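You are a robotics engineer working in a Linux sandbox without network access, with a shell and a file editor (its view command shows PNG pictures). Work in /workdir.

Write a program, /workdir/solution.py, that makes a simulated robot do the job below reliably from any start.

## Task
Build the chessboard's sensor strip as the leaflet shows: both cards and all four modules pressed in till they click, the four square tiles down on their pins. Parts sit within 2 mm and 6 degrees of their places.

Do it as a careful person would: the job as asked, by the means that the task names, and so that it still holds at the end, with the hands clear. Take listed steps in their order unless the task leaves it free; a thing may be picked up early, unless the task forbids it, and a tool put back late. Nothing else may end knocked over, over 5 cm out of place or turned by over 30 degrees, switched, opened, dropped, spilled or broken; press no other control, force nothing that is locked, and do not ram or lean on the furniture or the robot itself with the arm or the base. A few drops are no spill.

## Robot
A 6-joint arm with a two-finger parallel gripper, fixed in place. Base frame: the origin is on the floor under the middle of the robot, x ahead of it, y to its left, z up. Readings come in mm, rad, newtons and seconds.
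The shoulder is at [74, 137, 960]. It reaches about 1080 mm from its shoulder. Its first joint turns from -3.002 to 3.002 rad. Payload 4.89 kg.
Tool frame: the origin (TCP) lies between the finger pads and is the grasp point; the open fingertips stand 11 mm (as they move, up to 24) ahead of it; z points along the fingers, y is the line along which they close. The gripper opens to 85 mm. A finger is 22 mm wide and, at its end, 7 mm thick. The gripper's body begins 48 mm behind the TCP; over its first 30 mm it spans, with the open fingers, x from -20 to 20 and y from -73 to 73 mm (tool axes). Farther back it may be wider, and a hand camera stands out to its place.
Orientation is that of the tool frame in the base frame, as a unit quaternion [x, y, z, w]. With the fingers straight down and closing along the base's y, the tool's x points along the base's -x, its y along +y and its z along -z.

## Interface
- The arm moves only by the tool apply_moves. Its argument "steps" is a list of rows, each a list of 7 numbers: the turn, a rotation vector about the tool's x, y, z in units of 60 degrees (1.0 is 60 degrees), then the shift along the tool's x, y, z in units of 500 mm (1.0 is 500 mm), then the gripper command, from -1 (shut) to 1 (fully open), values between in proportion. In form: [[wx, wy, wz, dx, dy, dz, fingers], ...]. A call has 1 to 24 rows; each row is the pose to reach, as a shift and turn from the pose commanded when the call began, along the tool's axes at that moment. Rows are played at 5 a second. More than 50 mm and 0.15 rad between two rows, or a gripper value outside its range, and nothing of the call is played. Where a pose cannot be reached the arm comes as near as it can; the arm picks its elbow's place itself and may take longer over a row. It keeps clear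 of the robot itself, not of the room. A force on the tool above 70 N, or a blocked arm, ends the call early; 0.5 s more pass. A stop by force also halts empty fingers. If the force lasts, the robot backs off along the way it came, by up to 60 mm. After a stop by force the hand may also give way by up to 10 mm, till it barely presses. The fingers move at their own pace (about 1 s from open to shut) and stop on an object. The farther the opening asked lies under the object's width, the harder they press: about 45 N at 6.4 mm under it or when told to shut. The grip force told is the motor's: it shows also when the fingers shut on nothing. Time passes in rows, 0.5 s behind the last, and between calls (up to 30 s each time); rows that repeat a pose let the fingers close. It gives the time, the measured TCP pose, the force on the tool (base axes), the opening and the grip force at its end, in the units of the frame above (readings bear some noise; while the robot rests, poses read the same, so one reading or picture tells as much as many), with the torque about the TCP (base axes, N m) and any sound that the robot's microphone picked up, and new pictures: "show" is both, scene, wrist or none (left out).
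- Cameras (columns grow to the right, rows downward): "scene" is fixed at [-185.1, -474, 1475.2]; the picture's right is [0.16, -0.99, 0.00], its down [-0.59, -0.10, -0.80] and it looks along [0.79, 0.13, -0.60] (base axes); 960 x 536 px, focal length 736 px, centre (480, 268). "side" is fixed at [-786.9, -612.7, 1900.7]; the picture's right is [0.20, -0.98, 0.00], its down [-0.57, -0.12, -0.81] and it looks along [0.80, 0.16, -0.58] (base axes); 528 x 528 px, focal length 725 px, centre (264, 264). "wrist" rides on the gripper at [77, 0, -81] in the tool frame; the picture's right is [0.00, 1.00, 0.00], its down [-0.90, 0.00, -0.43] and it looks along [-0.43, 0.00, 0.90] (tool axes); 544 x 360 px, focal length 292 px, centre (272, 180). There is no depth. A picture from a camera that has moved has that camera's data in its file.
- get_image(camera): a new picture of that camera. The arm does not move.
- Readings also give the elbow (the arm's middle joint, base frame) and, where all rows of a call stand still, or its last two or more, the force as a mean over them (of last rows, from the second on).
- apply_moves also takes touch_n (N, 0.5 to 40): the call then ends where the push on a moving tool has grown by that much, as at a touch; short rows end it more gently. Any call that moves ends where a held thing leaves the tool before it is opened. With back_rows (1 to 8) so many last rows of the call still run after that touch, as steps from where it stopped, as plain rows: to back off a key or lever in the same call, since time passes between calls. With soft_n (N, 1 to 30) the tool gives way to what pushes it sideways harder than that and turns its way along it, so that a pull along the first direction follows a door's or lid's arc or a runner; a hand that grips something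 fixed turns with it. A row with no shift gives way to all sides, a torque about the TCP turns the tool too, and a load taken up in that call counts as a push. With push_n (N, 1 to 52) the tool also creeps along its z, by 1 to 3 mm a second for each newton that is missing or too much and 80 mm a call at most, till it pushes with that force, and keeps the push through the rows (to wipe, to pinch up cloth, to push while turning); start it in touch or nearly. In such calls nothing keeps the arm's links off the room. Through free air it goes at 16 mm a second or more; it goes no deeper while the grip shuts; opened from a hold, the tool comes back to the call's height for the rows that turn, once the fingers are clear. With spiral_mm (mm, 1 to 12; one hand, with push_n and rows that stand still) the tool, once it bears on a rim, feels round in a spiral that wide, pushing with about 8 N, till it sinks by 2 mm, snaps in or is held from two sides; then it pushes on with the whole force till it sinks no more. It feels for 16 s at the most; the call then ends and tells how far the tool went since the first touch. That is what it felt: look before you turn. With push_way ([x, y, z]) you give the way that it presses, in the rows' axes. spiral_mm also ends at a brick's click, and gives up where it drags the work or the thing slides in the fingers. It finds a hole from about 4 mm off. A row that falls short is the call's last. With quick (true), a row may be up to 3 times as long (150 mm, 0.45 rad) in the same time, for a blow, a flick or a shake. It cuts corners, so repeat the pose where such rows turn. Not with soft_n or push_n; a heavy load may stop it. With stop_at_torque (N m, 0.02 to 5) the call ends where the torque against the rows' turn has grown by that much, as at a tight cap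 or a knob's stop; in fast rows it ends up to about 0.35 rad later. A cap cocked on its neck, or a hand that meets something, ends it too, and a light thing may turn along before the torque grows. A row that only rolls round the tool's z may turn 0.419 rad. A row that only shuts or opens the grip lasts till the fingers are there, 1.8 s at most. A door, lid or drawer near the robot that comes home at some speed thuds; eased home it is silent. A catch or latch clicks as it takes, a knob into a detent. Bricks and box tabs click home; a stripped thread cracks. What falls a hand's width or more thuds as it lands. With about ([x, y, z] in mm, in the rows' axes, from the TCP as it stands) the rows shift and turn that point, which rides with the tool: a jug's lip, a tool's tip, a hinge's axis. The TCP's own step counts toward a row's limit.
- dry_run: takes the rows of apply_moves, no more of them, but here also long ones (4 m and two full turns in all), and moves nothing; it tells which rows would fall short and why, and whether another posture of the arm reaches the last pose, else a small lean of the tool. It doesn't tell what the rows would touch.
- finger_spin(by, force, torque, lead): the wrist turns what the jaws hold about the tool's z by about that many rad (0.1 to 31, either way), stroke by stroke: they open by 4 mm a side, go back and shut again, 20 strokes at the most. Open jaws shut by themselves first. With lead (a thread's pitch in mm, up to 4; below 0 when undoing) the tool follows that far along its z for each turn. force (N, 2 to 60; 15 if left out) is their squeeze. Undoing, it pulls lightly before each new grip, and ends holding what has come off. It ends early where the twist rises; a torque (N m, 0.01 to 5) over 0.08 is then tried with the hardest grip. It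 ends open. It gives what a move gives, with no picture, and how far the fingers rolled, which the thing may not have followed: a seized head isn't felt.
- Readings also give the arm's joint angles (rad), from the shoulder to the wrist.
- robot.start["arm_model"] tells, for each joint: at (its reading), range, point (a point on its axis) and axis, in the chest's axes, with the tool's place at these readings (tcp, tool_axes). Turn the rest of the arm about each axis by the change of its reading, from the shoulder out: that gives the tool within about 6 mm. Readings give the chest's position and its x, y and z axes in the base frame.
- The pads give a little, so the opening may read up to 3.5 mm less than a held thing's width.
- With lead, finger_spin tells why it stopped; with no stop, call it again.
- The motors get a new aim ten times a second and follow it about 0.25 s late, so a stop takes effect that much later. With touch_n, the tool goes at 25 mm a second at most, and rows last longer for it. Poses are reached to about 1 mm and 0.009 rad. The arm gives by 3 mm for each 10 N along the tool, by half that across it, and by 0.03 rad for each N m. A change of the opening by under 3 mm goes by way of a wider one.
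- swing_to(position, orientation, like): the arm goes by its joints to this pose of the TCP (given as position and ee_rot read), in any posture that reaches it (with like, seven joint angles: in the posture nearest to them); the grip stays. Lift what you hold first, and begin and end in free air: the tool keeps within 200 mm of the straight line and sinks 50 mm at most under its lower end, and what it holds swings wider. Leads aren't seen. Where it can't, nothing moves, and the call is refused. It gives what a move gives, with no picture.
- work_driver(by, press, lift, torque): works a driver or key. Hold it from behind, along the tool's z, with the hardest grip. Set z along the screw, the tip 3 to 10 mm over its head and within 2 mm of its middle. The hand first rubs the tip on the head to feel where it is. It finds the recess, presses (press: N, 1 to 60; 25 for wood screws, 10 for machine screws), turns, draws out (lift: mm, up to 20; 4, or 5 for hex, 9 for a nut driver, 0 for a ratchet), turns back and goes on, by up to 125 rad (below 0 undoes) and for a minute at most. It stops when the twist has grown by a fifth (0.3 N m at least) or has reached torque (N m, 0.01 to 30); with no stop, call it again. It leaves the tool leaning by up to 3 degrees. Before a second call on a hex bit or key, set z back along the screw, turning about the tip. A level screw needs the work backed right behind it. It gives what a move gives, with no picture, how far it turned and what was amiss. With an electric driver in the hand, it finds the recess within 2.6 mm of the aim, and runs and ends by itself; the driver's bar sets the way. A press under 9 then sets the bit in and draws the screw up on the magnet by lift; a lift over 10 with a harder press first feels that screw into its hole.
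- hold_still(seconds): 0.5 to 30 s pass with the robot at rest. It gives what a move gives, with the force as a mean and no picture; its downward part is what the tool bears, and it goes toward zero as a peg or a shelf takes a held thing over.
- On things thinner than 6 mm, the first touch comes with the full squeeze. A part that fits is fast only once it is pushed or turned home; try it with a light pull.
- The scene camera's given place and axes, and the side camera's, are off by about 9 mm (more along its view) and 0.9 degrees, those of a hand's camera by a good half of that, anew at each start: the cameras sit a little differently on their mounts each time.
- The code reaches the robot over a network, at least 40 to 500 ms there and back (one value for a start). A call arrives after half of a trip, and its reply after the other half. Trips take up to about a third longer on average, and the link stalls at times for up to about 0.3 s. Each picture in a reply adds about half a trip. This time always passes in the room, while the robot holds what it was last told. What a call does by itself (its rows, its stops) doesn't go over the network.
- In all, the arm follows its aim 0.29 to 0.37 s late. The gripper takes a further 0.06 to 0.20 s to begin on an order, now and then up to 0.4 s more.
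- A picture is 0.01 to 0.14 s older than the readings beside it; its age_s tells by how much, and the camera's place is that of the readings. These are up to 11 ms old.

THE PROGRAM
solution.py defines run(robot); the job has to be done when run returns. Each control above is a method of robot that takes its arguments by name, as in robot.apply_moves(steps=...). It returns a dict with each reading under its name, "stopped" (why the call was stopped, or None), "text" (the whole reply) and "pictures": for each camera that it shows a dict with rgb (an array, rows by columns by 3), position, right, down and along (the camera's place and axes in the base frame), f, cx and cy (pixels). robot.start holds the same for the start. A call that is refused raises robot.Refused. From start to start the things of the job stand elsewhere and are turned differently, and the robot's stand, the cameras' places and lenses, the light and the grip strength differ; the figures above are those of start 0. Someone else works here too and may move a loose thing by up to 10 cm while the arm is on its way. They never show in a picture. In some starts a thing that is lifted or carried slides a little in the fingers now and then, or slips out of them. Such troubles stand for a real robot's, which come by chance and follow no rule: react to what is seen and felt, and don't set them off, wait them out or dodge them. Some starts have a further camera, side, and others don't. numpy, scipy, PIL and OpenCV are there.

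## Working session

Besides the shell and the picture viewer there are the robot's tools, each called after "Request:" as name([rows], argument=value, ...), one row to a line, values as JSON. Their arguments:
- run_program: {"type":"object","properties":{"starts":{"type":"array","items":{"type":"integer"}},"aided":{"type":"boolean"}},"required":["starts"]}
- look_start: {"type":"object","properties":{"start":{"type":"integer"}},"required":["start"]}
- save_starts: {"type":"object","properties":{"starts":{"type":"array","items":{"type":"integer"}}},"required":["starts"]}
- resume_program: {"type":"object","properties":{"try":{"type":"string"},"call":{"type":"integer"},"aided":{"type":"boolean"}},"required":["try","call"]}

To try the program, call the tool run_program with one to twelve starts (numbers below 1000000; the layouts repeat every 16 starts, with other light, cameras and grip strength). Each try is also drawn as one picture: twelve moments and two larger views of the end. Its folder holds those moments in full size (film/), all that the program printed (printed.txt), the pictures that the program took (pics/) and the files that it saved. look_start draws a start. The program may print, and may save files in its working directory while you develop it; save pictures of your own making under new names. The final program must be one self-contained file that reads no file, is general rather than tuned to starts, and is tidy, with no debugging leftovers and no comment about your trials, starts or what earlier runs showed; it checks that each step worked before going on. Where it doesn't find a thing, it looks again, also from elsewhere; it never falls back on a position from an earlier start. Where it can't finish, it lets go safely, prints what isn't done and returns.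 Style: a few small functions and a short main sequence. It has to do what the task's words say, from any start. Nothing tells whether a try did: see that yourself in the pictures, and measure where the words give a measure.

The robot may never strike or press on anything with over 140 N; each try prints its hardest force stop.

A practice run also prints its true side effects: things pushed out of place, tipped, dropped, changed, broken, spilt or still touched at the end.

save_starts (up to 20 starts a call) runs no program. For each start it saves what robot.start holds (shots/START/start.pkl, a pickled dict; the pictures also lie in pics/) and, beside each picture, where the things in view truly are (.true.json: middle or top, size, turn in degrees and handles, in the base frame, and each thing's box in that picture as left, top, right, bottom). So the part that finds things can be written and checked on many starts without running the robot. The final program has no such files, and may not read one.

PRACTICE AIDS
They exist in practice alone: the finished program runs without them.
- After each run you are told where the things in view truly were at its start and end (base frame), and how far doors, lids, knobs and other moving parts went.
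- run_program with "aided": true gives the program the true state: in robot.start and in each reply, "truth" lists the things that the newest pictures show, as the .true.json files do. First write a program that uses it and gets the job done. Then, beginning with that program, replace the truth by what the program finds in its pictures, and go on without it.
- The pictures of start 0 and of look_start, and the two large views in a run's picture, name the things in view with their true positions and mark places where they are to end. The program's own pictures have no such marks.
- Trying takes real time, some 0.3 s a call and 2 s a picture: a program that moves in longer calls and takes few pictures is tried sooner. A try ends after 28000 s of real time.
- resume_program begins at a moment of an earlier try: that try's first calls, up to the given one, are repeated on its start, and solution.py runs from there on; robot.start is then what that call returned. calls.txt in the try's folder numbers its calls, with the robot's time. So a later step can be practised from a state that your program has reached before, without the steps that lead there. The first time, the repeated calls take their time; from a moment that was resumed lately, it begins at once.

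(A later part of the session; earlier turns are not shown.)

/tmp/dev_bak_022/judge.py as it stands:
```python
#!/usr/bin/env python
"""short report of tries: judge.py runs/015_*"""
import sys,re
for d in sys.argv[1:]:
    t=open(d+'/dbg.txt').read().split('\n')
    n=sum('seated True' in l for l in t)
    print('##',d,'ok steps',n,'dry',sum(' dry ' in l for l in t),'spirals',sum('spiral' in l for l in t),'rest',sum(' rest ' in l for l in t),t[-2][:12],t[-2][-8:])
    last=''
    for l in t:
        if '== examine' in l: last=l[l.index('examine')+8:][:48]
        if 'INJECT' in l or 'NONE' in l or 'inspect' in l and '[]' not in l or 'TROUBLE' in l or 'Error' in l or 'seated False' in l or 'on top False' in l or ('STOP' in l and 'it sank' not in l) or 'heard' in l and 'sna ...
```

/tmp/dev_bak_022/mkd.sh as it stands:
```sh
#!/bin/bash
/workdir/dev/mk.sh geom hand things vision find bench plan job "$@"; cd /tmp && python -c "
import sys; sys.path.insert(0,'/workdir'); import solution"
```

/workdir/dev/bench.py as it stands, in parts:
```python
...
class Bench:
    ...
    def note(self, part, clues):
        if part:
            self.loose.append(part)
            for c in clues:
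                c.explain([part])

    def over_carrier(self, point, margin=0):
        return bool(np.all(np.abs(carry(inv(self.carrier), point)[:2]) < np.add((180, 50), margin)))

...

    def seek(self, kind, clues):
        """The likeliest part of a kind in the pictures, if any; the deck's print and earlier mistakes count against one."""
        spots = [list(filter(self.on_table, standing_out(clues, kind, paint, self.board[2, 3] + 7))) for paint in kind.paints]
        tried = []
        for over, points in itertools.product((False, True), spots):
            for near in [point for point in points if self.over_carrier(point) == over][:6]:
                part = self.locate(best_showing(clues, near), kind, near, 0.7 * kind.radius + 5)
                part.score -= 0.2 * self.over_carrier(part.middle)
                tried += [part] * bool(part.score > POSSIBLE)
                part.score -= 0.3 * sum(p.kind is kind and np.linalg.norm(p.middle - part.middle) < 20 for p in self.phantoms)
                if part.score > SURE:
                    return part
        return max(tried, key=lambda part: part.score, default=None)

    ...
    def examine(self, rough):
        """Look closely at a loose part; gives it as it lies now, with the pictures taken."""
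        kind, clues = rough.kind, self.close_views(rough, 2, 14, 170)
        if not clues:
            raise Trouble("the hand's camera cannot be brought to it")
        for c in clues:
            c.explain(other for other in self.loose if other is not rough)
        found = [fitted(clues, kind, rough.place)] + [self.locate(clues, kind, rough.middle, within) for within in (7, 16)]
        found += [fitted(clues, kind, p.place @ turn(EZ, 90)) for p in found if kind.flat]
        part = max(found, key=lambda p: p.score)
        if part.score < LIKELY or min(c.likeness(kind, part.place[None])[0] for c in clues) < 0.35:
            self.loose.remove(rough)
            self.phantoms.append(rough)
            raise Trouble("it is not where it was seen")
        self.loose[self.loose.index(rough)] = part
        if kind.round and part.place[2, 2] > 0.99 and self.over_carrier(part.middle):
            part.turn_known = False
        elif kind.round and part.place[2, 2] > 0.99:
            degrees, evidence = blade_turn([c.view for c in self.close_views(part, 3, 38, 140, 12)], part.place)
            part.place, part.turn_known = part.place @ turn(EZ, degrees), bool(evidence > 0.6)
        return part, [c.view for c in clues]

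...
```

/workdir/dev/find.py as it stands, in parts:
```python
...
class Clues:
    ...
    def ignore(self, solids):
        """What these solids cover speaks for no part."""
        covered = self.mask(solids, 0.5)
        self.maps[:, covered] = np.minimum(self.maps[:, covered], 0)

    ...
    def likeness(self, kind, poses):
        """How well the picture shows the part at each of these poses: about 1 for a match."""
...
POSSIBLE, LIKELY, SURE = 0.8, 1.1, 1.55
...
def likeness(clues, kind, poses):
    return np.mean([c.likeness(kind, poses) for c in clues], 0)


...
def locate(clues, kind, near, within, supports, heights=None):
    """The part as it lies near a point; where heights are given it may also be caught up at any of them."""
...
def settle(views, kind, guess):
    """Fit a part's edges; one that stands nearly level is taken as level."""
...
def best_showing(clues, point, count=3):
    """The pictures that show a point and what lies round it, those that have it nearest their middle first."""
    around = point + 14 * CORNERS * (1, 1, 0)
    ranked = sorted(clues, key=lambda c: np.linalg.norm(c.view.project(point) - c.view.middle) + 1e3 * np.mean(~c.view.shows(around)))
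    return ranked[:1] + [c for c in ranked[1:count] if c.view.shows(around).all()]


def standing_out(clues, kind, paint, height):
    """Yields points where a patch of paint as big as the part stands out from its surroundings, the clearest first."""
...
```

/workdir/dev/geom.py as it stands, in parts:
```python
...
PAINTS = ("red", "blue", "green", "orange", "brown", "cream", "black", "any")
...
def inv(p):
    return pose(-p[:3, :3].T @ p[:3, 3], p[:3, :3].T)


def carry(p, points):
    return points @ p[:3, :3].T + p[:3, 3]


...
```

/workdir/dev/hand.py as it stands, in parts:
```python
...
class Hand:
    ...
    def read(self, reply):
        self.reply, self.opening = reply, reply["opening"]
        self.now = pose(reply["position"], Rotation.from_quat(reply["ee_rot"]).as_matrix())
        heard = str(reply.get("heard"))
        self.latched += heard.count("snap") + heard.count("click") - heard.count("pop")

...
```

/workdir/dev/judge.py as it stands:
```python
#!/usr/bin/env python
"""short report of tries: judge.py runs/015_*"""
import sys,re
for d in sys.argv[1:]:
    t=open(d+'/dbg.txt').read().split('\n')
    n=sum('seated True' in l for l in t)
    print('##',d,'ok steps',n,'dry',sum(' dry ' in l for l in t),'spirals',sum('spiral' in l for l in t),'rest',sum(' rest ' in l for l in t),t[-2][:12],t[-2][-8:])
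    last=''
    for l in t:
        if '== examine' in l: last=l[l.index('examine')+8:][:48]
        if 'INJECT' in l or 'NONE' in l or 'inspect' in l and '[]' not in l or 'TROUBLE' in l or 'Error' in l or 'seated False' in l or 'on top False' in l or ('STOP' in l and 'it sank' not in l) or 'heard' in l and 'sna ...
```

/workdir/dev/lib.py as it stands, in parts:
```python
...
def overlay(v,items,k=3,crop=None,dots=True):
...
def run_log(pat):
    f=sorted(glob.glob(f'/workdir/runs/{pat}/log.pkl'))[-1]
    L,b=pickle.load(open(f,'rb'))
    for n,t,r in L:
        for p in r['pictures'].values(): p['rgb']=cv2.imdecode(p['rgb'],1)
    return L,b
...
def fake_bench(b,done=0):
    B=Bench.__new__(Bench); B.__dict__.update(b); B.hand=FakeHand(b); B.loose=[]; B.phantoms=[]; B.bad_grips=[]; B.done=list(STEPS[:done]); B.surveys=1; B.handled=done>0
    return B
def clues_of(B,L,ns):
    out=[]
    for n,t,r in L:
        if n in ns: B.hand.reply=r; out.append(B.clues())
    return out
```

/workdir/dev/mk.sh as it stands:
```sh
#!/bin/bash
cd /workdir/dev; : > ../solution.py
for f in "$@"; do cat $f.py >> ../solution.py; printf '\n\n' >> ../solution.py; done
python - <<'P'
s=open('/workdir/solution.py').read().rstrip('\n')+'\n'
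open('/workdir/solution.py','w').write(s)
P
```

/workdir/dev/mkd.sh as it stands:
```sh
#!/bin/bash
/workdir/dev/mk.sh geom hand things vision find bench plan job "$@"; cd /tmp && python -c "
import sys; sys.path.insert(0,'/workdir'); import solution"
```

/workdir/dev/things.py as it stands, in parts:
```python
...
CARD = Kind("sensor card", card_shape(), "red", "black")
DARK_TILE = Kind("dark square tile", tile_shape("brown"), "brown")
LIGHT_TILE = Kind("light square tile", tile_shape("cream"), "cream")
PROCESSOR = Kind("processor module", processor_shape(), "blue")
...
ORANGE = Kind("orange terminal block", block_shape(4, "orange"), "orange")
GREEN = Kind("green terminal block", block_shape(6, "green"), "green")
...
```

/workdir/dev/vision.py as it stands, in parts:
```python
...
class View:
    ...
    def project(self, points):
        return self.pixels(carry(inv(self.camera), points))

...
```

```bash
cd /workdir/dev; cat > t_g103.py <<'P'
from lib import *
L,b=run_log('026_start103'); B=fake_bench(b,9)
ns=[n for n,t,r in L if n<=248][-2:]; C=clues_of(B,L,ns)
p=B.locate(C,GREEN,carry(B.board,np.array([119,-180,-1.])),7)
print(p.score,[c.likeness(GREEN,p.place[None]) for c in C],settle([c.view for c in C],GREEN,p.place)[1], B.white)
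ims=[]
for c in C:
    a=overlay(c.view,[(GREEN.shape,p.place)],k=3,crop=(130,100))
    m=np.uint8((c.maps[PAINTS.index('green')]+1)*127); at=c.view.project(p.middle)
    m=cv2.resize(cv2.getRectSubPix(m,(130,100),(float(at[0]),float(at[1]))),None,fx=3,fy=3)[::-1,::-1]
    ims.append(np.hstack([a,np.dstack([m]*3)]))
cv2.imwrite('/tmp/g103.png',np.vstack(ims)[...,::-1])
P
python t_g103.py
```

```text
1.155263199502425 [array([0.68], dtype=float32), array([0.84], dtype=float32)] 0.3946686549846254 [122.41 120.6  104.95]
```

View /tmp/g103.png

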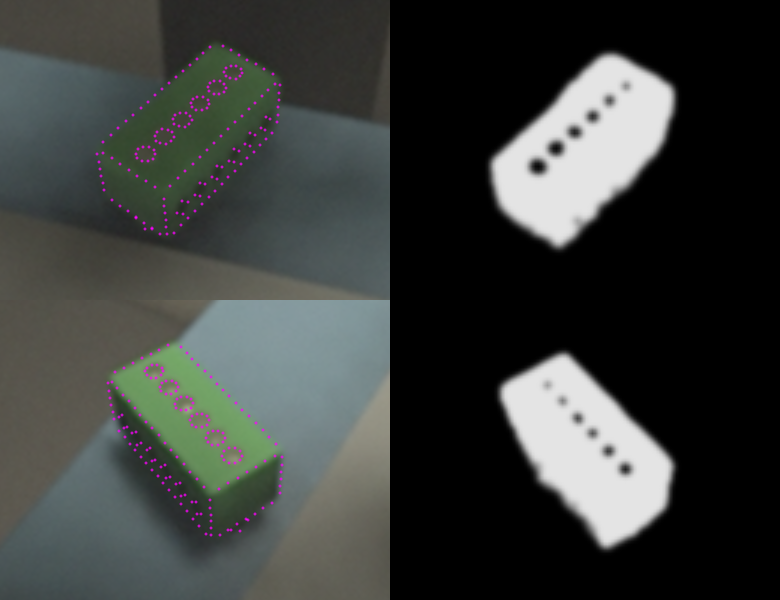

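```bash
cd /workdir/dev; python - <<'P'
p='bench.py'; s=open(p).read()
s=s.replace('''    def seek(self, kind, clues):''','''    def doubts(self, part):
        """How often a close look did not bear out such a part at its place."""
        return sum(p.kind is part.kind and np.linalg.norm(p.middle - part.middle) < 20 for p in self.phantoms)

    def seek(self, kind, clues):''')
s=s.replace('''part.score -= 0.3 * sum(p.kind is kind and np.linalg.norm(p.middle - part.middle) < 20 for p in self.phantoms)''','''part.score -= 0.3 * self.doubts(part)''')
s=s.replace('''        if part.score < LIKELY or min(c.likeness(kind, part.place[None])[0] for c in clues) < 0.35:''','''        enough = LIKELY - 0.1 * min(self.doubts(part), 2)
        if part.score < enough or min(c.likeness(kind, part.place[None])[0] for c in clues) < 0.35:''')
open(p,'w').write(s)
P
cat inj.py; ./mkd.sh dbg inj
```

```text
# ======== development only: let go of carried parts on purpose
_rng = np.random.default_rng()
_travel = Hand.travel
STATE['drops'] = 0
def travel(h, goal, opening=None, **k):
    if h.opening > h.asked + 4 and STATE['drops'] < 4 and _rng.random() < 0.4:
        STATE['drops'] += 1
        poses = h.route(h.aim, goal); n = int(_rng.integers(2, len(poses) + 1)); asked = h.asked
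        h.play(poses[:n - 1]); h.play((poses + poses[-1:] * 3)[n - 1:n + 2], min(h.opening + 10, 85)); h.grip(asked)
        D('INJECT drop', n, len(poses), carry(inv(STATE['bench'].carrier), h.now[:3, 3]))
        raise Trouble("injected drop")
    return _travel(h, goal, opening, **k)
Hand.travel = travel
```

Request:
run_program(starts=[3008,3009,3010,3011,3012,3013,3014,3015,3017,3018], aided=true)

```text
start 3008: the program ran to its end; ended at 964 s after 386 calls; force stops 0; side effects: none; picture: runs/028_start3008/film.png
truly, at the start (base frame, mm): dark square tile middle [804.0, -411.0, 758.0], turned -49.0 degrees; light square tile middle [858.0, -51.0, 754.0], turned 46.0 degrees; dark square tile middle [613.0, -274.0, 759.0], turned 36.0 degrees; light square tile middle [651.0, -176.0, 759.0], turned -28.0 degrees; sensor card middle [507.0, -731.0, 753.0], turned 91.0 degrees; sensor card middle [473.0, -428.0, 764.0], turned -132.0 degrees; processor module middle [512.0, -264.0, 763.0], turned 15.0 degrees; beeper middle [475.0, -614.0, 763.0], turned -64.0 degrees; orange terminal block middle [484.0, -555.0, 764.0], turned 177.0 degrees; green terminal block middle [512.0, -359.0, 764.0], turned -152.0 degrees; sensor kit board middle [620.0, -371.0, 750.0], turned -135.0 degrees; strip carrier middle [652.0, -403.0, 778.0], turned -135.0 degrees
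truly, at the end (base frame, mm): dark square tile middle [682.0, -374.0, 798.0], turned 45.0 degrees; light square tile middle [720.0, -336.0, 798.0], turned 45.0 degrees; dark square tile middle [758.0, -298.0, 798.0], turned 45.0 degrees; light square tile middle [643.0, -413.0, 798.0], turned -135.0 degrees; sensor card middle [662.0, -393.0, 781.0], turned -135.0 degrees; sensor card middle [739.0, -317.0, 781.0], turned 45.0 degrees; processor module middle [602.0, -484.0, 781.0], turned -135.0 degrees; beeper middle [563.0, -524.0, 781.0], turned -136.0 degrees; orange terminal block middle [569.0, -447.0, 782.0], turned 45.0 degrees; green terminal block middle [529.0, -487.0, 782.0], turned 45.0 degrees; strip carrier middle [652.0, -403.0, 778.0], turned -135.0 degrees; sensor kit board middle [620.0, -371.0, 750.0], turned -135.0 degrees; sensor strip leaflet middle [930.0, -539.0, 873.0], turned -133.0 degrees
sensor card: injected drop
sensor card: injected drop
sensor card: injected drop
light square tile: row 1 steps farther than a row can; nothing moved
light square tile: stopped in row 8: the held thing left the tool
the sensor strip is built

start 3009: the program ran to its end; ended at 874 s after 356 calls; force stops 0; side effects: none; picture: runs/028_start3009/film.png
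truly, at the start (base frame, mm): dark square tile middle [894.0, -117.0, 759.0], turned 80.0 degrees; light square tile middle [880.0, -238.0, 752.0], turned -74.0 degrees; dark square tile middle [420.0, -259.0, 759.0], turned -89.0 degrees; light square tile middle [595.0, -73.0, 759.0], turned 109.0 degrees; sensor card middle [450.0, -584.0, 764.0], turned -1.0 degrees; sensor card middle [615.0, -465.0, 761.0], turned -57.0 degrees; processor module middle [286.0, -494.0, 763.0], turned -106.0 degrees; beeper middle [645.0, -390.0, 763.0], turned -37.0 degrees; orange terminal block middle [394.0, -378.0, 764.0], turned 86.0 degrees; green terminal block middle [566.0, -172.0, 764.0], turned 63.0 degrees; sensor kit board middle [549.0, -301.0, 750.0], turned -135.0 degrees; strip carrier middle [581.0, -332.0, 778.0], turned -135.0 degrees
truly, at the end (base frame, mm): dark square tile middle [687.0, -228.0, 798.0], turned 45.0 degrees; light square tile middle [573.0, -341.0, 798.0], turned -135.0 degrees; dark square tile middle [611.0, -304.0, 798.0], turned 45.0 degrees; light square tile middle [649.0, -265.0, 798.0], turned -135.0 degrees; sensor card middle [668.0, -246.0, 781.0], turned 45.0 degrees; sensor card middle [592.0, -322.0, 781.0], turned 45.0 degrees; processor module middle [531.0, -413.0, 781.0], turned -135.0 degrees; beeper middle [492.0, -453.0, 781.0], turned -135.0 degrees; orange terminal block middle [498.0, -376.0, 782.0], turned 45.0 degrees; green terminal block middle [458.0, -416.0, 782.0], turned 45.0 degrees; strip carrier middle [581.0, -333.0, 778.0], turned -135.0 degrees; sensor kit board middle [549.0, -301.0, 750.0], turned -135.0 degrees; sensor strip leaflet middle [771.0, -567.0, 873.0], turned -139.0 degrees
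sensor card: injected drop
sensor card: injected drop
dark square tile: injected drop
dark square tile: injected drop
the sensor strip is built

start 3010: the program ran to its end; ended at 1050 s after 399 calls; force stops 0; side effects: none; picture: runs/028_start3010/film.png
truly, at the start (base frame, mm): dark square tile middle [520.0, -189.0, 759.0], turned -46.0 degrees; light square tile middle [546.0, -37.0, 759.0], turned -16.0 degrees; dark square tile middle [728.0, -146.0, 759.0], turned -154.0 degrees; light square tile middle [793.0, -32.0, 759.0], turned -153.0 degrees; sensor card middle [156.0, -372.0, 751.0], turned -159.0 degrees; sensor card middle [216.0, -317.0, 749.0], turned 42.0 degrees; processor module middle [313.0, -378.0, 763.0], turned -54.0 degrees; beeper middle [393.0, -255.0, 763.0], turned -89.0 degrees; orange terminal block middle [212.0, -458.0, 764.0], turned -66.0 degrees; green terminal block middle [345.0, -161.0, 748.0], turned 158.0 degrees; strip carrier middle [546.0, -297.0, 778.0], turned -135.0 degrees; sensor kit board middle [514.0, -265.0, 750.0], turned -135.0 degrees; sensor strip leaflet middle [689.0, -554.0, 873.0], turned -136.0 degrees
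truly, at the end (base frame, mm): dark square tile middle [573.0, -269.0, 798.0], turned 45.0 degrees; light square tile middle [534.0, -307.0, 798.0], turned -135.0 degrees; dark square tile middle [650.0, -193.0, 798.0], turned -135.0 degrees; light square tile middle [611.0, -231.0, 798.0], turned -135.0 degrees; sensor card middle [630.0, -212.0, 781.0], turned -135.0 degrees; sensor card middle [554.0, -288.0, 781.0], turned 45.0 degrees; processor module middle [494.0, -379.0, 781.0], turned -135.0 degrees; beeper middle [455.0, -419.0, 781.0], turned -135.0 degrees; orange terminal block middle [460.0, -342.0, 782.0], turned -135.0 degrees; green terminal block middle [421.0, -382.0, 782.0], turned 45.0 degrees; strip carrier middle [544.0, -298.0, 778.0], turned -135.0 degrees; sensor kit board middle [514.0, -265.0, 750.0], turned -135.0 degrees; sensor strip leaflet middle [689.0, -554.0, 873.0], turned -136.0 degrees
sensor card: injected drop
green terminal block: injected drop
green terminal block: injected drop
green terminal block: injected drop
the sensor strip is built

start 3011: the program ran to its end; ended at 948 s after 395 calls; force stops 0; side effects: none; picture: runs/028_start3011/film.png
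truly, at the start (base frame, mm): dark square tile middle [673.0, -192.0, 759.0], turned -56.0 degrees; light square tile middle [751.0, -554.0, 753.0], turned -44.0 degrees; dark square tile middle [815.0, -236.0, 759.0], turned -170.0 degrees; light square tile middle [622.0, -293.0, 759.0], turned -83.0 degrees; sensor card middle [575.0, -743.0, 750.0], turned 37.0 degrees; sensor card middle [319.0, -552.0, 764.0], turned -29.0 degrees; processor module middle [429.0, -397.0, 758.0], turned -44.0 degrees; beeper middle [391.0, -589.0, 763.0], turned -98.0 degrees; orange terminal block middle [370.0, -692.0, 748.0], turned -8.0 degrees; green terminal block middle [463.0, -330.0, 750.0], turned -119.0 degrees
truly, at the end (base frame, mm): dark square tile middle [792.0, -333.0, 798.0], turned 45.0 degrees; light square tile middle [678.0, -448.0, 798.0], turned -135.0 degrees; dark square tile middle [716.0, -409.0, 798.0], turned -135.0 degrees; light square tile middle [754.0, -371.0, 798.0], turned 45.0 degrees; sensor card middle [774.0, -352.0, 781.0], turned 45.0 degrees; sensor card middle [697.0, -428.0, 781.0], turned 45.0 degrees; processor module middle [637.0, -519.0, 781.0], turned -135.0 degrees; beeper middle [598.0, -559.0, 781.0], turned -134.0 degrees; orange terminal block middle [603.0, -482.0, 782.0], turned -135.0 degrees; green terminal block middle [564.0, -522.0, 782.0], turned -135.0 degrees; strip carrier middle [687.0, -438.0, 778.0], turned -135.0 degrees; sensor kit board middle [655.0, -407.0, 750.0], turned -135.0 degrees; sensor strip leaflet middle [909.0, -638.0, 873.0], turned -135.0 degrees
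sensor card: injected drop
dark square tile: injected drop
orange terminal block: injected drop
orange terminal block: injected drop
the sensor strip is built

start 3012: the program ran to its end; ended at 925 s after 368 calls; force stops 0; side effects: none; picture: runs/028_start3012/film.png
truly, at the start (base frame, mm): dark square tile middle [1006.0, -141.0, 757.0], turned 163.0 degrees; light square tile middle [818.0, -94.0, 759.0], turned -26.0 degrees; dark square tile middle [608.0, -145.0, 755.0], turned -60.0 degrees; light square tile middle [702.0, -63.0, 757.0], turned 160.0 degrees; sensor card middle [557.0, -288.0, 764.0], turned -170.0 degrees; sensor card middle [329.0, -507.0, 764.0], turned -17.0 degrees; processor module middle [467.0, -674.0, 763.0], turned -175.0 degrees; beeper middle [637.0, -247.0, 763.0], turned -69.0 degrees; orange terminal block middle [450.0, -287.0, 748.0], turned 11.0 degrees; green terminal block middle [525.0, -404.0, 764.0], turned 96.0 degrees
truly, at the end (base frame, mm): dark square tile middle [716.0, -338.0, 798.0], turned -135.0 degrees; light square tile middle [755.0, -301.0, 798.0], turned 45.0 degrees; dark square tile middle [794.0, -262.0, 798.0], turned 45.0 degrees; light square tile middle [679.0, -377.0, 798.0], turned -135.0 degrees; sensor card middle [698.0, -357.0, 781.0], turned -135.0 degrees; sensor card middle [774.0, -281.0, 781.0], turned -135.0 degrees; processor module middle [638.0, -448.0, 781.0], turned 45.0 degrees; beeper middle [598.0, -488.0, 781.0], turned -134.0 degrees; orange terminal block middle [604.0, -411.0, 782.0], turned 45.0 degrees; green terminal block middle [564.0, -451.0, 782.0], turned 45.0 degrees; strip carrier middle [687.0, -368.0, 778.0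], turned -135.0 degrees; sensor kit board middle [656.0, -336.0, 750.0], turned -135.0 degrees; sensor strip leaflet middle [980.0, -482.0, 873.0], turned -142.0 degrees
sensor card: injected drop
sensor card: injected drop
sensor card: injected drop
sensor card: injected drop
the sensor strip is built

start 3013: the program ran to its end; ended at 1169 s after 439 calls; force stops 0; side effects: none; picture: runs/028_start3013/film.png
truly, at the start (base frame, mm): dark square tile middle [762.0, -110.0, 759.0], turned -143.0 degrees; light square tile middle [608.0, -191.0, 759.0], turned 105.0 degrees; dark square tile middle [910.0, -238.0, 756.0], turned -134.0 degrees; light square tile middle [935.0, -43.0, 753.0], turned 110.0 degrees; sensor card middle [472.0, -383.0, 764.0], turned 38.0 degrees; sensor card middle [547.0, -621.0, 750.0], turned 45.0 degrees; processor module middle [565.0, -533.0, 763.0], turned 134.0 degrees; beeper middle [377.0, -277.0, 749.0], turned 57.0 degrees; orange terminal block middle [260.0, -504.0, 750.0], turned 112.0 degrees; green terminal block middle [802.0, -390.0, 750.0], turned 52.0 degrees
truly, at the end (base frame, mm): dark square tile middle [758.0, -226.0, 798.0], turned -135.0 degrees; light square tile middle [719.0, -264.0, 798.0], turned -135.0 degrees; dark square tile middle [681.0, -303.0, 798.0], turned -135.0 degrees; light square tile middle [642.0, -341.0, 798.0], turned -135.0 degrees; sensor card middle [738.0, -246.0, 781.0], turned -135.0 degrees; sensor card middle [662.0, -322.0, 781.0], turned 45.0 degrees; processor module middle [602.0, -413.0, 781.0], turned 45.0 degrees; beeper middle [562.0, -452.0, 781.0], turned 45.0 degrees; orange terminal block middle [568.0, -376.0,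 782.0], turned -135.0 degrees; green terminal block middle [529.0, -415.0, 782.0], turned -135.0 degrees; strip carrier middle [652.0, -332.0, 778.0], turned -135.0 degrees; sensor kit board middle [620.0, -301.0, 750.0], turned -135.0 degrees; sensor strip leaflet middle [925.0, -472.0, 873.0], turned -130.0 degrees
sensor card: none is to be seen
sensor card: injected drop
sensor card: injected drop
dark square tile: injected drop
dark square tile: injected drop
orange terminal block: it is not where it was seen
the sensor strip is built

start 3014: the program ran to its end; ended at 940 s after 386 calls; force stops 0; side effects: none; picture: runs/028_start3014/film.png
truly, at the start (base frame, mm): dark square tile middle [672.0, -238.0, 759.0], turned -137.0 degrees; light square tile middle [759.0, -128.0, 759.0], turned 30.0 degrees; dark square tile middle [1026.0, -265.0, 756.0], turned 153.0 degrees; light square tile middle [919.0, -95.0, 759.0], turned 53.0 degrees; sensor card middle [557.0, -356.0, 764.0], turned 6.0 degrees; sensor card middle [740.0, -521.0, 764.0], turned -104.0 degrees; processor module middle [347.0, -586.0, 757.0], turned -135.0 degrees; beeper middle [606.0, -726.0, 749.0], turned 168.0 degrees; orange terminal block middle [383.0, -537.0, 764.0], turned -31.0 degrees; green terminal block middle [462.0, -341.0, 750.0], turned -22.0 degrees
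truly, at the end (base frame, mm): dark square tile middle [828.0, -297.0, 798.0], turned -135.0 degrees; light square tile middle [713.0, -411.0, 798.0], turned 45.0 degrees; dark square tile middle [752.0, -373.0, 798.0], turned -135.0 degrees; light square tile middle [790.0, -335.0, 798.0], turned 45.0 degrees; sensor card middle [809.0, -316.0, 781.0], turned 45.0 degrees; sensor card middle [733.0, -392.0, 781.0], turned -135.0 degrees; processor module middle [673.0, -483.0, 781.0], turned -135.0 degrees; beeper middle [633.0, -523.0, 781.0], turned -135.0 degrees; orange terminal block middle [639.0, -446.0, 782.0], turned -135.0 degrees; green terminal block middle [599.0, -486.0, 782.0], turned -135.0 degrees; strip carrier middle [722.0, -403.0, 778.0], turned -135.0 degrees; sensor kit board middle [691.0, -371.0, 750.0], turned -135.0 degrees; sensor strip leaflet middle [1004.0, -545.0, 873.0], turned -132.0 degrees
sensor card: injected drop
dark square tile: injected drop
dark square tile: injected drop
dark square tile: injected drop
orange terminal block: stopped in row 9: the held thing left the tool
the sensor strip is built

start 3015: the program ran to its end; ended at 942 s after 376 calls; force stops 0; side effects: none; picture: runs/028_start3015/film.png
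truly, at the start (base frame, mm): dark square tile middle [685.0, -74.0, 759.0], turned 86.0 degrees; light square tile middle [883.0, -42.0, 745.0], turned 125.0 degrees; dark square tile middle [407.0, -227.0, 759.0], turned 123.0 degrees; light square tile middle [775.0, 54.0, 752.0], turned 78.0 degrees; sensor card middle [210.0, -560.0, 750.0], turned 141.0 degrees; sensor card middle [366.0, -611.0, 764.0], turned -37.0 degrees; processor module middle [421.0, -540.0, 763.0], turned 18.0 degrees; beeper middle [409.0, -470.0, 763.0], turned 56.0 degrees; orange terminal block middle [307.0, -407.0, 764.0], turned 90.0 degrees; green terminal block middle [303.0, -222.0, 750.0], turned 112.0 degrees; sensor kit board middle [514.0, -265.0, 750.0], turned -135.0 degrees; strip carrier middle [546.0, -297.0, 778.0], turned -135.0 degrees; yellow duster middle [252.0, -748.0, 756.0]; wash dish middle [256.0, -750.0, 753.0], turned -135.0 degrees
truly, at the end (base frame, mm): dark square tile middle [652.0, -192.0, 798.0], turned 45.0 degrees; light square tile middle [538.0, -306.0, 798.0], turned 45.0 degrees; dark square tile middle [575.0, -267.0, 798.0], turned -135.0 degrees; light square tile middle [614.0, -230.0, 798.0], turned 45.0 degrees; sensor card middle [556.0, -287.0, 781.0], turned 45.0 degrees; sensor card middle [633.0, -210.0, 781.0], turned -135.0 degrees; processor module middle [497.0, -378.0, 781.0], turned -135.0 degrees; beeper middle [457.0, -418.0, 781.0], turned 46.0 degrees; orange terminal block middle [463.0, -341.0, 782.0], turned 45.0 degrees; green terminal block middle [423.0, -381.0, 782.0], turned 45.0 degrees; strip carrier middle [546.0, -297.0, 778.0], turned -135.0 degrees; sensor kit board middle [514.0, -265.0, 750.0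], turned -135.0 degrees; sensor strip leaflet middle [660.0, -575.0, 873.0], turned -133.0 degrees
sensor card: injected drop
sensor card: injected drop
sensor card: injected drop
sensor card: injected drop
the sensor strip is built

start 3017: the program ran to its end; ended at 1159 s after 431 calls; force stops 0; side effects: none; picture: runs/028_start3017/film.png
truly, at the start (base frame, mm): dark square tile middle [640.0, -440.0, 756.0], turned 162.0 degrees; light square tile middle [696.0, -228.0, 759.0], turned 54.0 degrees; dark square tile middle [523.0, -180.0, 759.0], turned 81.0 degrees; light square tile middle [634.0, -92.0, 759.0], turned 139.0 degrees; sensor card middle [377.0, -332.0, 764.0], turned 98.0 degrees; sensor card middle [235.0, -409.0, 764.0], turned -72.0 degrees; processor module middle [250.0, -525.0, 763.0], turned 26.0 degrees; beeper middle [163.0, -447.0, 749.0], turned 167.0 degrees; orange terminal block middle [133.0, -584.0, 750.0], turned -159.0 degrees; green terminal block middle [494.0, -306.0, 764.0], turned -125.0 degrees; sensor kit board middle [479.0, -371.0, 750.0], turned -135.0 degrees; strip carrier middle [511.0, -403.0, 778.0], turned -135.0 degrees
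truly, at the end (base frame, mm): dark square tile middle [540.0, -373.0, 798.0], turned 45.0 degrees; light square tile middle [578.0, -335.0, 798.0], turned -135.0 degrees; dark square tile middle [617.0, -298.0, 798.0], turned -135.0 degrees; light square tile middle [502.0, -412.0, 798.0], turned 45.0 degrees; sensor card middle [521.0, -393.0, 781.0], turned 45.0 degrees; sensor card middle [597.0, -317.0, 781.0], turned -135.0 degrees; processor module middle [461.0, -484.0, 781.0], turned 45.0 degrees; beeper middle [422.0, -524.0, 781.0], turned 46.0 degrees; orange terminal block middle [427.0, -447.0, 782.0], turned -135.0 degrees; green terminal block middle [388.0, -487.0, 782.0], turned -135.0 degrees; strip carrier middle [511.0, -403.0, 778.0], turned -135.0 degrees; sensor kit board middle [479.0, -371.0, 750.0], turned -135.0 degrees; sensor strip leaflet middle [730.0, -571.0, 873.0], turned -136.0 degrees
sensor card: injected drop
sensor card: injected drop
sensor card: it has been moved
sensor card: injected drop
dark square tile: injected drop
the sensor strip is built

start 3018: the program ran to its end; ended at 898 s after 381 calls; force stops 0; side effects: none; picture: runs/028_start3018/film.png
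truly, at the start (base frame, mm): dark square tile middle [980.0, -248.0, 755.0], turned -54.0 degrees; light square tile middle [808.0, -484.0, 756.0], turned 135.0 degrees; dark square tile middle [879.0, -412.0, 757.0], turned -158.0 degrees; light square tile middle [715.0, -183.0, 759.0], turned -35.0 degrees; sensor card middle [519.0, -771.0, 761.0], turned -68.0 degrees; sensor card middle [309.0, -694.0, 753.0], turned -92.0 degrees; processor module middle [543.0, -431.0, 763.0], turned -169.0 degrees; beeper middle [469.0, -348.0, 749.0], turned -41.0 degrees; orange terminal block middle [621.0, -656.0, 764.0], turned -28.0 degrees; green terminal block middle [589.0, -264.0, 764.0], turned 48.0 degrees; sensor kit board middle [620.0, -442.0, 750.0], turned -135.0 degrees; strip carrier middle [652.0, -474.0, 778.0], turned -135.0 degrees
truly, at the end (base frame, mm): dark square tile middle [757.0, -369.0, 798.0], turned -135.0 degrees; light square tile middle [644.0, -483.0, 798.0], turned 45.0 degrees; dark square tile middle [681.0, -445.0, 798.0], turned -135.0 degrees; light square tile middle [719.0, -406.0, 798.0], turned 45.0 degrees; sensor card middle [662.0, -464.0, 781.0], turned -135.0 degrees; sensor card middle [738.0, -388.0, 781.0], turned 45.0 degrees; processor module middle [602.0, -555.0, 781.0], turned -135.0 degrees; beeper middle [563.0, -594.0, 781.0], turned 45.0 degrees; orange terminal block middle [568.0, -518.0, 782.0], turned -135.0 degrees; green terminal block middle [529.0, -558.0, 782.0], turned -135.0 degrees; strip carrier middle [652.0, -474.0, 778.0], turned -135.0 degrees; sensor kit board middle [620.0, -442.0, 750.0], turned -135.0 degrees; sensor strip leaflet middle [932.0, -610.0, 873.0], turned -140.0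 degrees
sensor card: injected drop
sensor card: injected drop
sensor card: injected drop
sensor card: injected drop
beeper: it has been moved
the sensor strip is built
```

```bash
cd /workdir; dev/mkd.sh; python dev/judge.py runs/028_* | grep -v "blade\|INJECT\|injected" | cut -c1-150; head -24 runs/028_start3013/dbg.txt | cut -c1-260; grep -n -B3 -A6 "held thing" runs/028_start3008/dbg.txt | cut -c1-160
```

```text
## runs/028_start3008 ok steps 10 dry 0 spirals 0 rest 2 [385 964] sa  cpu 251
   [211 528]   STOP stopped in row 6: the held thing left the tool; the commanded pose is now the measured one | light square tile 2.36 [-160. -116
   [239 588]   STOP stopped in row 8: the held thing left the tool; the commanded pose is now the measured one | light square tile 2.33 [-156. -108
   [239 591] TROUBLE stopped in row 8: the held thing left the tool | light square tile 2.33 [-156. -108
## runs/028_start3009 ok steps 10 dry 0 spirals 0 rest 2 [356 874] sa  cpu 254
## runs/028_start3010 ok steps 10 dry 0 spirals 2 rest 6 [399 1050] s  cpu 251
   [31 91]   plan NONE 5.6 | sensor card 1.73 [ 248. -175.   -4
## runs/028_start3011 ok steps 10 dry 0 spirals 0 rest 5 [395 948] sa  cpu 255
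## runs/028_start3012 ok steps 10 dry 0 spirals 0 rest 3 [368 925] sa  cpu 250
## runs/028_start3013 ok steps 10 dry 0 spirals 0 rest 5 [439 1169] s  cpu 431
   [48 139] TROUBLE none is to be seen | sensor card 2.03 [163. -46.  11.] 
   [359 980] TROUBLE it is not where it was seen | beeper 1.49 [ 155. -189.   -2.] ti
## runs/028_start3014 ok steps 10 dry 0 spirals 0 rest 1 [386 940] sa  cpu 239
   [319 796]   STOP stopped in row 9: the held thing left the tool; the commanded pose is now the measured one | orange terminal block 1.89 [ 335. 
   [319 798] TROUBLE stopped in row 9: the held thing left the tool | orange terminal block 1.89 [ 335. 
## runs/028_start3015 ok steps 10 dry 0 spirals 0 rest 5 [376 942] sa  cpu 234
## runs/028_start3017 ok steps 10 dry 0 spirals 0 rest 5 [431 1159] s  cpu 349
   [119 354] TROUBLE it has been moved | sensor card 2.2 [  44. -100.   11.
## runs/028_start3018 ok steps 10 dry 0 spirals 0 rest 2 [381 898] sa  cpu 318
   [294 722] TROUBLE it has been moved | beeper 1.95 [  40. -174.   -2.] ti
[10 19] cal [-0.9  5.7  0.5  0.4  0.3  0.5] [ 651.4 -332.   754.3] [91. 83. 90. 91.]
[26 55] survey 54.1 2 lig:2.2(-404,40,0) lig:2.2(-68,-86,5) dar:2.1(-249,161,1) dar:2.2(-234,-35,4) pro:1.8(203,124,11) gre:1.3(-61,193,-5) ora:1.9(399,-110,0) sen:2.1(163,-45,12) bee:1.4(154,-189,-2)
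[30 94] == examine sensor card 2.03 [163. -46.  11.] tilt 0 ERR [ 0.   0.1 -0.3 -0.3  0. ] 0
[31 94]   plan 2.5 final w 20 35 lean 0 0 tip [0.  0.  4.1]
[33 106]     feel False  [-0.2, -0.2, -0.7]
[34 107]   took 19.8 [-0.1  0.   0.7 -0.  -0.1  0. ]
[36 115]   in hand [0. 0. 0.] 0.0 ERR [-0.   0.4  0.4 -0.4 -0.8] 1
[36 115]   carrier True [0.19, 0.18, -0.01]
[38 120]     feel True [-0.2 -0.2  6.   0.1 -0.2  0.2] [0.4, 0.4, -1.0]
[39 120]   heard snap
[40 123]     press 16 [ 0.3 -0.2  0.8  0.1 -0.2  0.2] [-1.0, 1.1, 4.3]
[42 128]   carrier True [0.14, 0.0, 0.03]
[42 128]   seated True [120. 119.  63.  54.] ERR [-0.   0.3  0.2 -0.   0. ] 0
[45 134]     feel True [-0.5  1.   0.5  0.2 -0.2 -0.2] [0.8, -0.4, 0.0]
[47 138]     press 20 [-0.5  1.1  0.3  0.2 -0.2 -0.2] [-2.0, 1.3, 7.9]
[48 139]   on top True sensor card 1
[48 139] TROUBLE none is to be seen
[51 145]   carrier True [0.11, -0.33, -0.04]
[51 145]   refound [-0.42, 0.02, -0.02] [80.2]
[67 169] survey 43.7 2 lig:2.2(-404,40,0) lig:2.2(-68,-86,5) dar:2.1(-249,161,1) dar:2.2(-234,-35,4) pro:1.8(203,124,11) gre:1.3(-61,193,-5) ora:1.9(399,-110,0) sen:1.8(276,175,0) bee:1.4(155,-189,-1)
[71 208] == examine sensor card 1.49 [279. 177.  -4.] tilt 89 ERR [-0.3 -0.1  0.1 -0.1 -1. ] 90
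[72 208]   plan 3.0 rest w 80 85 lean 1 1 tip [-0.  -6.  11.2]
[74 220]     feel False  [0.2, 0.5, 0.4]
[75 222]   took 79.8 [ 0.3  0.   0.3 -0.  -0.1 -0. ]
85-[207 510]   plan 6.3 final w 53 68 lean 0 0 tip [ 0.  -0.   2.8]
86-[209 527]     feel False  [0.6, -0.3, 0.6]
87-[210 528]   took 52.4 [-1.5  0.   0.7  0.   0.1 -0. ]
88:[211 528]   STOP stopped in row 6: the held thing left the tool; the commanded pose is now the measured one
89-[214 535]   carrier True [-0.07, -0.05, -0.01]
90-[214 535]   refound [0.39, -0.11, -0.01] [75.9]
91-[230 558] survey 4.1 2 lig:2.1(-394,-58,0) pro:1.7(1,-152,12) gre:1.6(68,-85,14) ora:1.7(226,33,13) bee:1.7(274,68,12) lig:2.3(-156,-108,5)
92-[234 571] == examine light square tile 2.33 [-156. -108.    5.] tilt 0 ERR [ 0.2 -1.   0.8 -0.2  0. ] 0
93-[235 571]   plan 6.3 final w 53 68 lean 0 0 tip [ 0.  -0.   2.8]
94-[237 587]     feel False  [-0.6, -0.1, 0.2]
95-[238 588]   took 52.5 [ 0.7 -0.   0.5  0.  -0.  -0. ]
96:[239 588]   STOP stopped in row 8: the held thing left the tool; the commanded pose is now the measured one
97:[239 591] TROUBLE stopped in row 8: the held thing left the tool
98-[242 595]   carrier True [-0.12, -0.11, -0.01]
99-[242 595]   refound [-0.44, -0.33, 0.02] [76.2]
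100-[258 618] survey 4.9 2 lig:2.1(-394,-58,0) pro:1.7(1,-152,12) gre:1.6(68,-85,14) ora:1.7(226,33,13) bee:1.7(274,68,12) lig:2.4(-154,-102,5)
101-[262 629] == examine light square tile 2.2 [-394.  -58.    0.] tilt 20 ERR [ 0.1 -0.6  0.6 -0.3  0.2] 20
102-[263 629]   plan 2.9 final w 53 68 lean 12 8 tip [-0.3 -0.   2.8]
103-[265 641]     feel False  [-0.9, 0.8, 0.1]
```

```bash
cd /workdir/dev; cat > t_m3013.py <<'P'
from lib import *
L,b=run_log('028_start3013'); B=fake_bench(b,0)
ns=[n for n,t,r in L if 10<n<=26]; C=clues_of(B,L,ns)
for c in C: c.ignore(B.hand.tall)
for kind,xy in ((LIGHT_TILE,(-404,40,0)),(LIGHT_TILE,(-68,-86,5)),(DARK_TILE,(-249,161,1)),(DARK_TILE,(-234,-35,4)),(PROCESSOR,(203,124,11)),(GREEN,(-61,193,-5)),(ORANGE,(399,-110,0)),(CARD,(163,-45,12))):
    near=carry(B.board,np.array(xy,float)); B.note(B.locate(best_showing(C,near),kind,near,5),C)
for paint in CARD.paints:
    pts=list(filter(B.on_table,standing_out(C,CARD,paint,B.board[2,3]+7)))
    print(PAINTS[paint],[tuple(carry(inv(B.board),p)[:2].round().astype(int).tolist()) for p in pts if not B.over_carrier(p)][:14])
near=carry(B.board,np.array([279,177,-4.])); S=best_showing(C,near)
for k in range(3):
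    p=B.locate(S,CARD,near,0.7*CARD.radius+5); print(round(p.score,2),carry(inv(B.board),p.middle))
ims=[]
for c in S[:2]:
    a=overlay(c.view,[(CARD.shape,p.place)],k=2,crop=(200,140),dots=False); at=c.view.project(p.middle)
    ms=[np.dstack([cv2.resize(cv2.getRectSubPix(np.uint8((c.maps[PAINTS.index(n)]+1)*127),(200,140),(float(at[0]),float(at[1]))),None,fx=2,fy=2)[::-1,::-1]]*3) for n in ('black','red')]
    ims.append(np.hstack([a]+ms))
cv2.imwrite('/tmp/m3013.png',np.vstack(ims)[...,::-1])
P
python t_m3013.py
```

```text
red []
black [(144, -187), (-108, 105), (155, 129), (148, 105), (-368, 39), (-104, 140), (170, -65), (254, 172), (182, 131), (-84, 104), (-133, 104), (-96, 120), (282, 173), (-122, 122)]
1.97 [277.85 176.34  -2.58]
1.97 [277.82 176.31  -2.51]
1.98 [277.67 176.2   -2.23]
```

View /tmp/m3013.png

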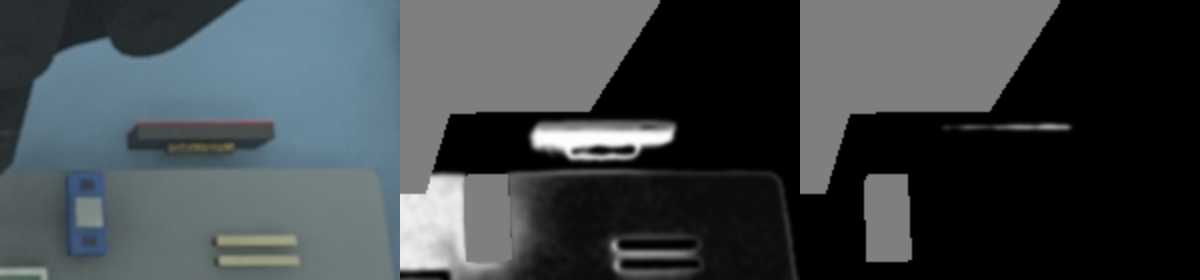

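```bash
cd /workdir/dev; sed -i 's/if self.over_carrier(point) == over\]\[:6\]:/if self.over_carrier(point) == over][:6 if over else 12]:/' bench.py; grep -n "6 if over" bench.py; ./mkd.sh; cd ..; wc solution.py; awk 'length($0)>120 {print FNR": "length($0)}' solution.py | wc -l; python -m pyflakes solution.py 2>&1 | head; python - <<'P'
import ast,re
s=open('/workdir/solution.py').read(); t=ast.parse(s)
names=[n.name for n in ast.walk(t) if isinstance(n,(ast.FunctionDef,ast.ClassDef))]
names+=[x.id for n in t.body if isinstance(n,ast.Assign) for tt in n.targets for x in ast.walk(tt) if isinstance(x,ast.Name)]
print('unused',[n for n in names if len(re.findall(r'\b'+n+r'\b',s))<2])
L=sorted(((n.end_lineno-n.lineno+1,n.name) for n in ast.walk(t) if isinstance(n,ast.FunctionDef)),reverse=True); print(len(L),L[:10])
P
awk 'length($0)>120 {print FNR": "$0}' solution.py
```

```text
141:            for near in [point for point in points if self.over_carrier(point) == over][:6 if over else 12]:
 1639 10669 82661 solution.py
54
python3.13: No module named pyflakes
unused []
167 [(23, 'find_edges'), (23, 'adjust'), (22, 'survey'), (22, 'examine'), (22, 'attempt'), (20, 'search'), (19, 'take'), (18, 'push_home'), (18, 'insert'), (18, 'do_step')]
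92:         self.edge(a + spread(margin, length - margin, self.step)[:, None] * unit(b - a), unit(b - a), face, other, **more)
113:         self._skin.append(np.c_[at, np.broadcast_to(face, at.shape), np.full((len(at), 2), (area / len(at), PAINTS.index(paint)))])
139:             self.skin(foot + np.outer(spread(0, high - low, 3 * self.step), EZ), out, radius * (high - low) / 5.7, paint)
178:     return np.where(shape.smooth[which], a * b < 0, np.maximum(a, b) > 0.12) & ~blocked(shape.solids, eye, shape.at[which])
204:     return [(np.array([0, side * y, z]), np.array([hx, hy, hz]), False) for hx, y, hy, z, hz in boxes for side in (-1, 1)]
214:         balls += [(x, side * (inner + y), tip - z, 4) for x in (-6, 0, 6) for y, z in ((7.5, 9.5), (10, 13.5), (11, 20), (11, 27), (11, 34))]
216:         balls += [(x, side * y, z, 12) for x in (-8, 8) for y, z in ((inner / 3 + 47, -60), (inner / 4 + 50, -82), (22, -59))]
298:         able = (stretch > 190) & (stretch < 812) & (swing > -106) & (np.abs(roll) < 166) & (distance(obstacles, wrist).min(1) > 75)
299:         return np.where(able, (roll / 250) ** 2 + np.interp(stretch, (190, 330, 770, 795, 812), (1.8, 0, 0, 0.6, 7)), np.inf)
333:         count = np.ceil(max(np.linalg.norm(b[:3] - a[:3]) / step, np.hypot(np.linalg.norm(b[3:] - a[3:]), np.radians(roll)) / 0.135, 1))
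341:             stops = [start] + [raised(end, floor - end[2, 3]) for end in (start, goal) if end[2, 3] < floor - 3] + [goal]
359:         """Go through the poses and come to rest on the last, or raise Trouble. Each rest shows where the arm truly aims."""
520:         self.probes = np.vstack([shape.spots[spots], shape.at[edges], shape.at[edges] + shape.along[edges]]).astype(np.float32)
549:     """One picture with its camera; mount is the hand camera's offset from its given place, hiders are solids in the way."""
554:         self.given = pose(p["position"], Rotation.from_matrix(np.array([p["right"], p["down"], p["along"]]).T).as_matrix())
670:         gaps = [share ** 3 * (carry(place_in(view, x * sigmas), corners) - carry(fit, corners)) for view, fit, share in own]
697:     """For each name in SHADES, how far each pixel is from its nearest shade; brightness counts against the surroundings."""
723:         maps += [np.clip((across[k] - across[k - DIRECTIONS // 2] - 0.015) / 0.08, 0, 1) - 0.2 for k in range(DIRECTIONS)]
766:         direction = np.int32(np.arctan2(*run) * np.float32(DIRECTIONS / np.pi) + np.float32(DIRECTIONS + 0.5)) % DIRECTIONS
845:     """The likeliest ways for a part to lie with its middle near these points; without supports it may be at any height."""
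861:     poses = shaken(kind, poses, 0, CHANCE.normal(0, 0.33 if supports else 0.6, (count, 3)) * (CHANCE.random((count, 1)) < 0.5))
878:         guesses += search(clues, kind, middles + np.outer(CHANCE.uniform(*heights, len(middles)) - near[2], ray / ray[2]))
911:             evidence -= unit(hidden - hidden.mean(1, keepdims=True)) @ unit(blue - blue.mean()) * np.sqrt(under.sum() / 1000)
915: # ---------------------------------------------------------------- finding the carrier, the board and what stands round them
947:         votes += cv2.remap(np.float32(np.where(c.fingers, 0, 2 * test(c) - 1)), at[..., 0], at[..., 1], cv2.INTER_NEAREST)
981:     for patch in patches((beside | behind) & top_view(clues, cells, lambda c: c.shaded("orange", "red", "brown")), 3, 9):
985:     for patch in patches(behind & ~beside & top_view(clues, cells, lambda c: c.bright & c.shaded("board", "cream")), 9, 3)[:1]:
996:     ranked = sorted(clues, key=lambda c: np.linalg.norm(c.view.project(point) - c.view.middle) + 1e3 * np.mean(~c.view.shows(around)))
1060:         if look_at(hand, carry(pose(hand.shoulder) @ turn(EZ, degrees), np.array([620, 0, -200])), degrees + 180, -5, 480):
1111:         return self.supports() + self.hand.tall + [solid for part in self.loose if part is not but for solid in part.solids]
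1117:         for x, y in ((330, 100), (330, -90), (110, -90), (110, 100), (-110, 100), (-110, -90), (-330, -90), (-330, 100)):
1118:             if look_at(self.hand, carry(middle, np.r_[shift * (1, 0.5) + (x, y), 0]), bearing(middle[:3, 0]) - 90, -15, 335, NARROW):
1154:         """The likeliest part of a kind in the pictures, if any; the deck's print and earlier mistakes count against one."""
1155:         spots = [list(filter(self.on_table, standing_out(clues, kind, paint, self.board[2, 3] + 7))) for paint in kind.paints]
1173:         yaws, tilts, aways = np.array(list(itertools.product(range(0, 360, 15), range(-50, 51, 4), away + np.array([0, 40, 90])))).T
1194:         found = [fitted(clues, kind, rough.place)] + [self.locate(clues, kind, rough.middle, within) for within in (7, 16)]
1230:             look_at(self.hand, carry(self.carrier, np.array([x, 0, 30])), bearing(self.carrier[:3, 0]) - 90, 5, 200, OPEN)
1233:             marks = np.maximum(marks, [kind is CARD or clues.likeness(kind, (self.carrier @ seat)[None])[0] for kind, seat in steps])
1243: # A waist is a place to hold a part by: a frame in the part whose y the fingers close along, the half sizes in that frame,
1246: # A plan is a grip (the tool's pose in the part's frame), the fingers' openings, and the goal: the seat or a resting place.
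1255:         waists = [Waist(pose(kind.middle), kind.half, 3.5, 0), Waist(pose(kind.middle) @ turn(EZ, 90), kind.half[[1, 0, 2]], 3.5, 0.6)]
1270:             waists.append(Waist(frame @ pose((0, y.min() + width / 2, height)), (2, width / 2, 3), width - 6, width / 20))
1278:     choices = np.array(list(itertools.product([a for a in range(-24, 25, 8) if a == 0 or abs(a) < length - 8], np.arange(-1.5, 8, 1.25))))
1314:     costs = np.where(room > kind.radius + 8, -np.minimum(room, kind.radius + 45), np.inf) + CHANCE.uniform(0, 4, len(spots))
1315:     costs += np.abs(np.linalg.norm(spots - bench.hand.shoulder, axis=1) - 640) / 12 + np.linalg.norm(spots - part.middle, axis=1) / 50
1330:     costs = np.where(leaning < most_lean, costs + effort(hand, part.place @ poses, obstacles) + (leaning / 30) ** 2, np.inf)
1341:                     marks = totals[picks] + crowding(goals[g[picks]] @ poses[batch[k[picks]]], width, opening, obstacles)
1356:     """Yields waists with goals, the most useful first: its seat, standing on the board, on its side, and just elsewhere."""
1368:     """The easiest way to the most useful goal, if there is any; with daring, other grips than the first choice get a turn."""
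1375:             costs += waist.cost + 2.5 * sum(abs(closing @ (part.place @ waist.frame)[:3, 1]) > 0.95 for closing in failed)
1378:                 found = plans_for(hand, part, poses, costs + extra, width, opening, goals, 38 if final else 60, obstacles)
1525:     others = sorted((other for other in bench.loose if other is not part), key=lambda other: gap(other.place, part.place)[0])
1538:     return np.linalg.norm(offset[:2]) < 2.5 and offset[2] < 4 and (angle(part.place[:3, 2], EZ) if part.kind.round else turned) < 7
1542:     """Press a part in its seat with the shut fingertips, harder unless so many latches are shut; gives whether it is down."""
```

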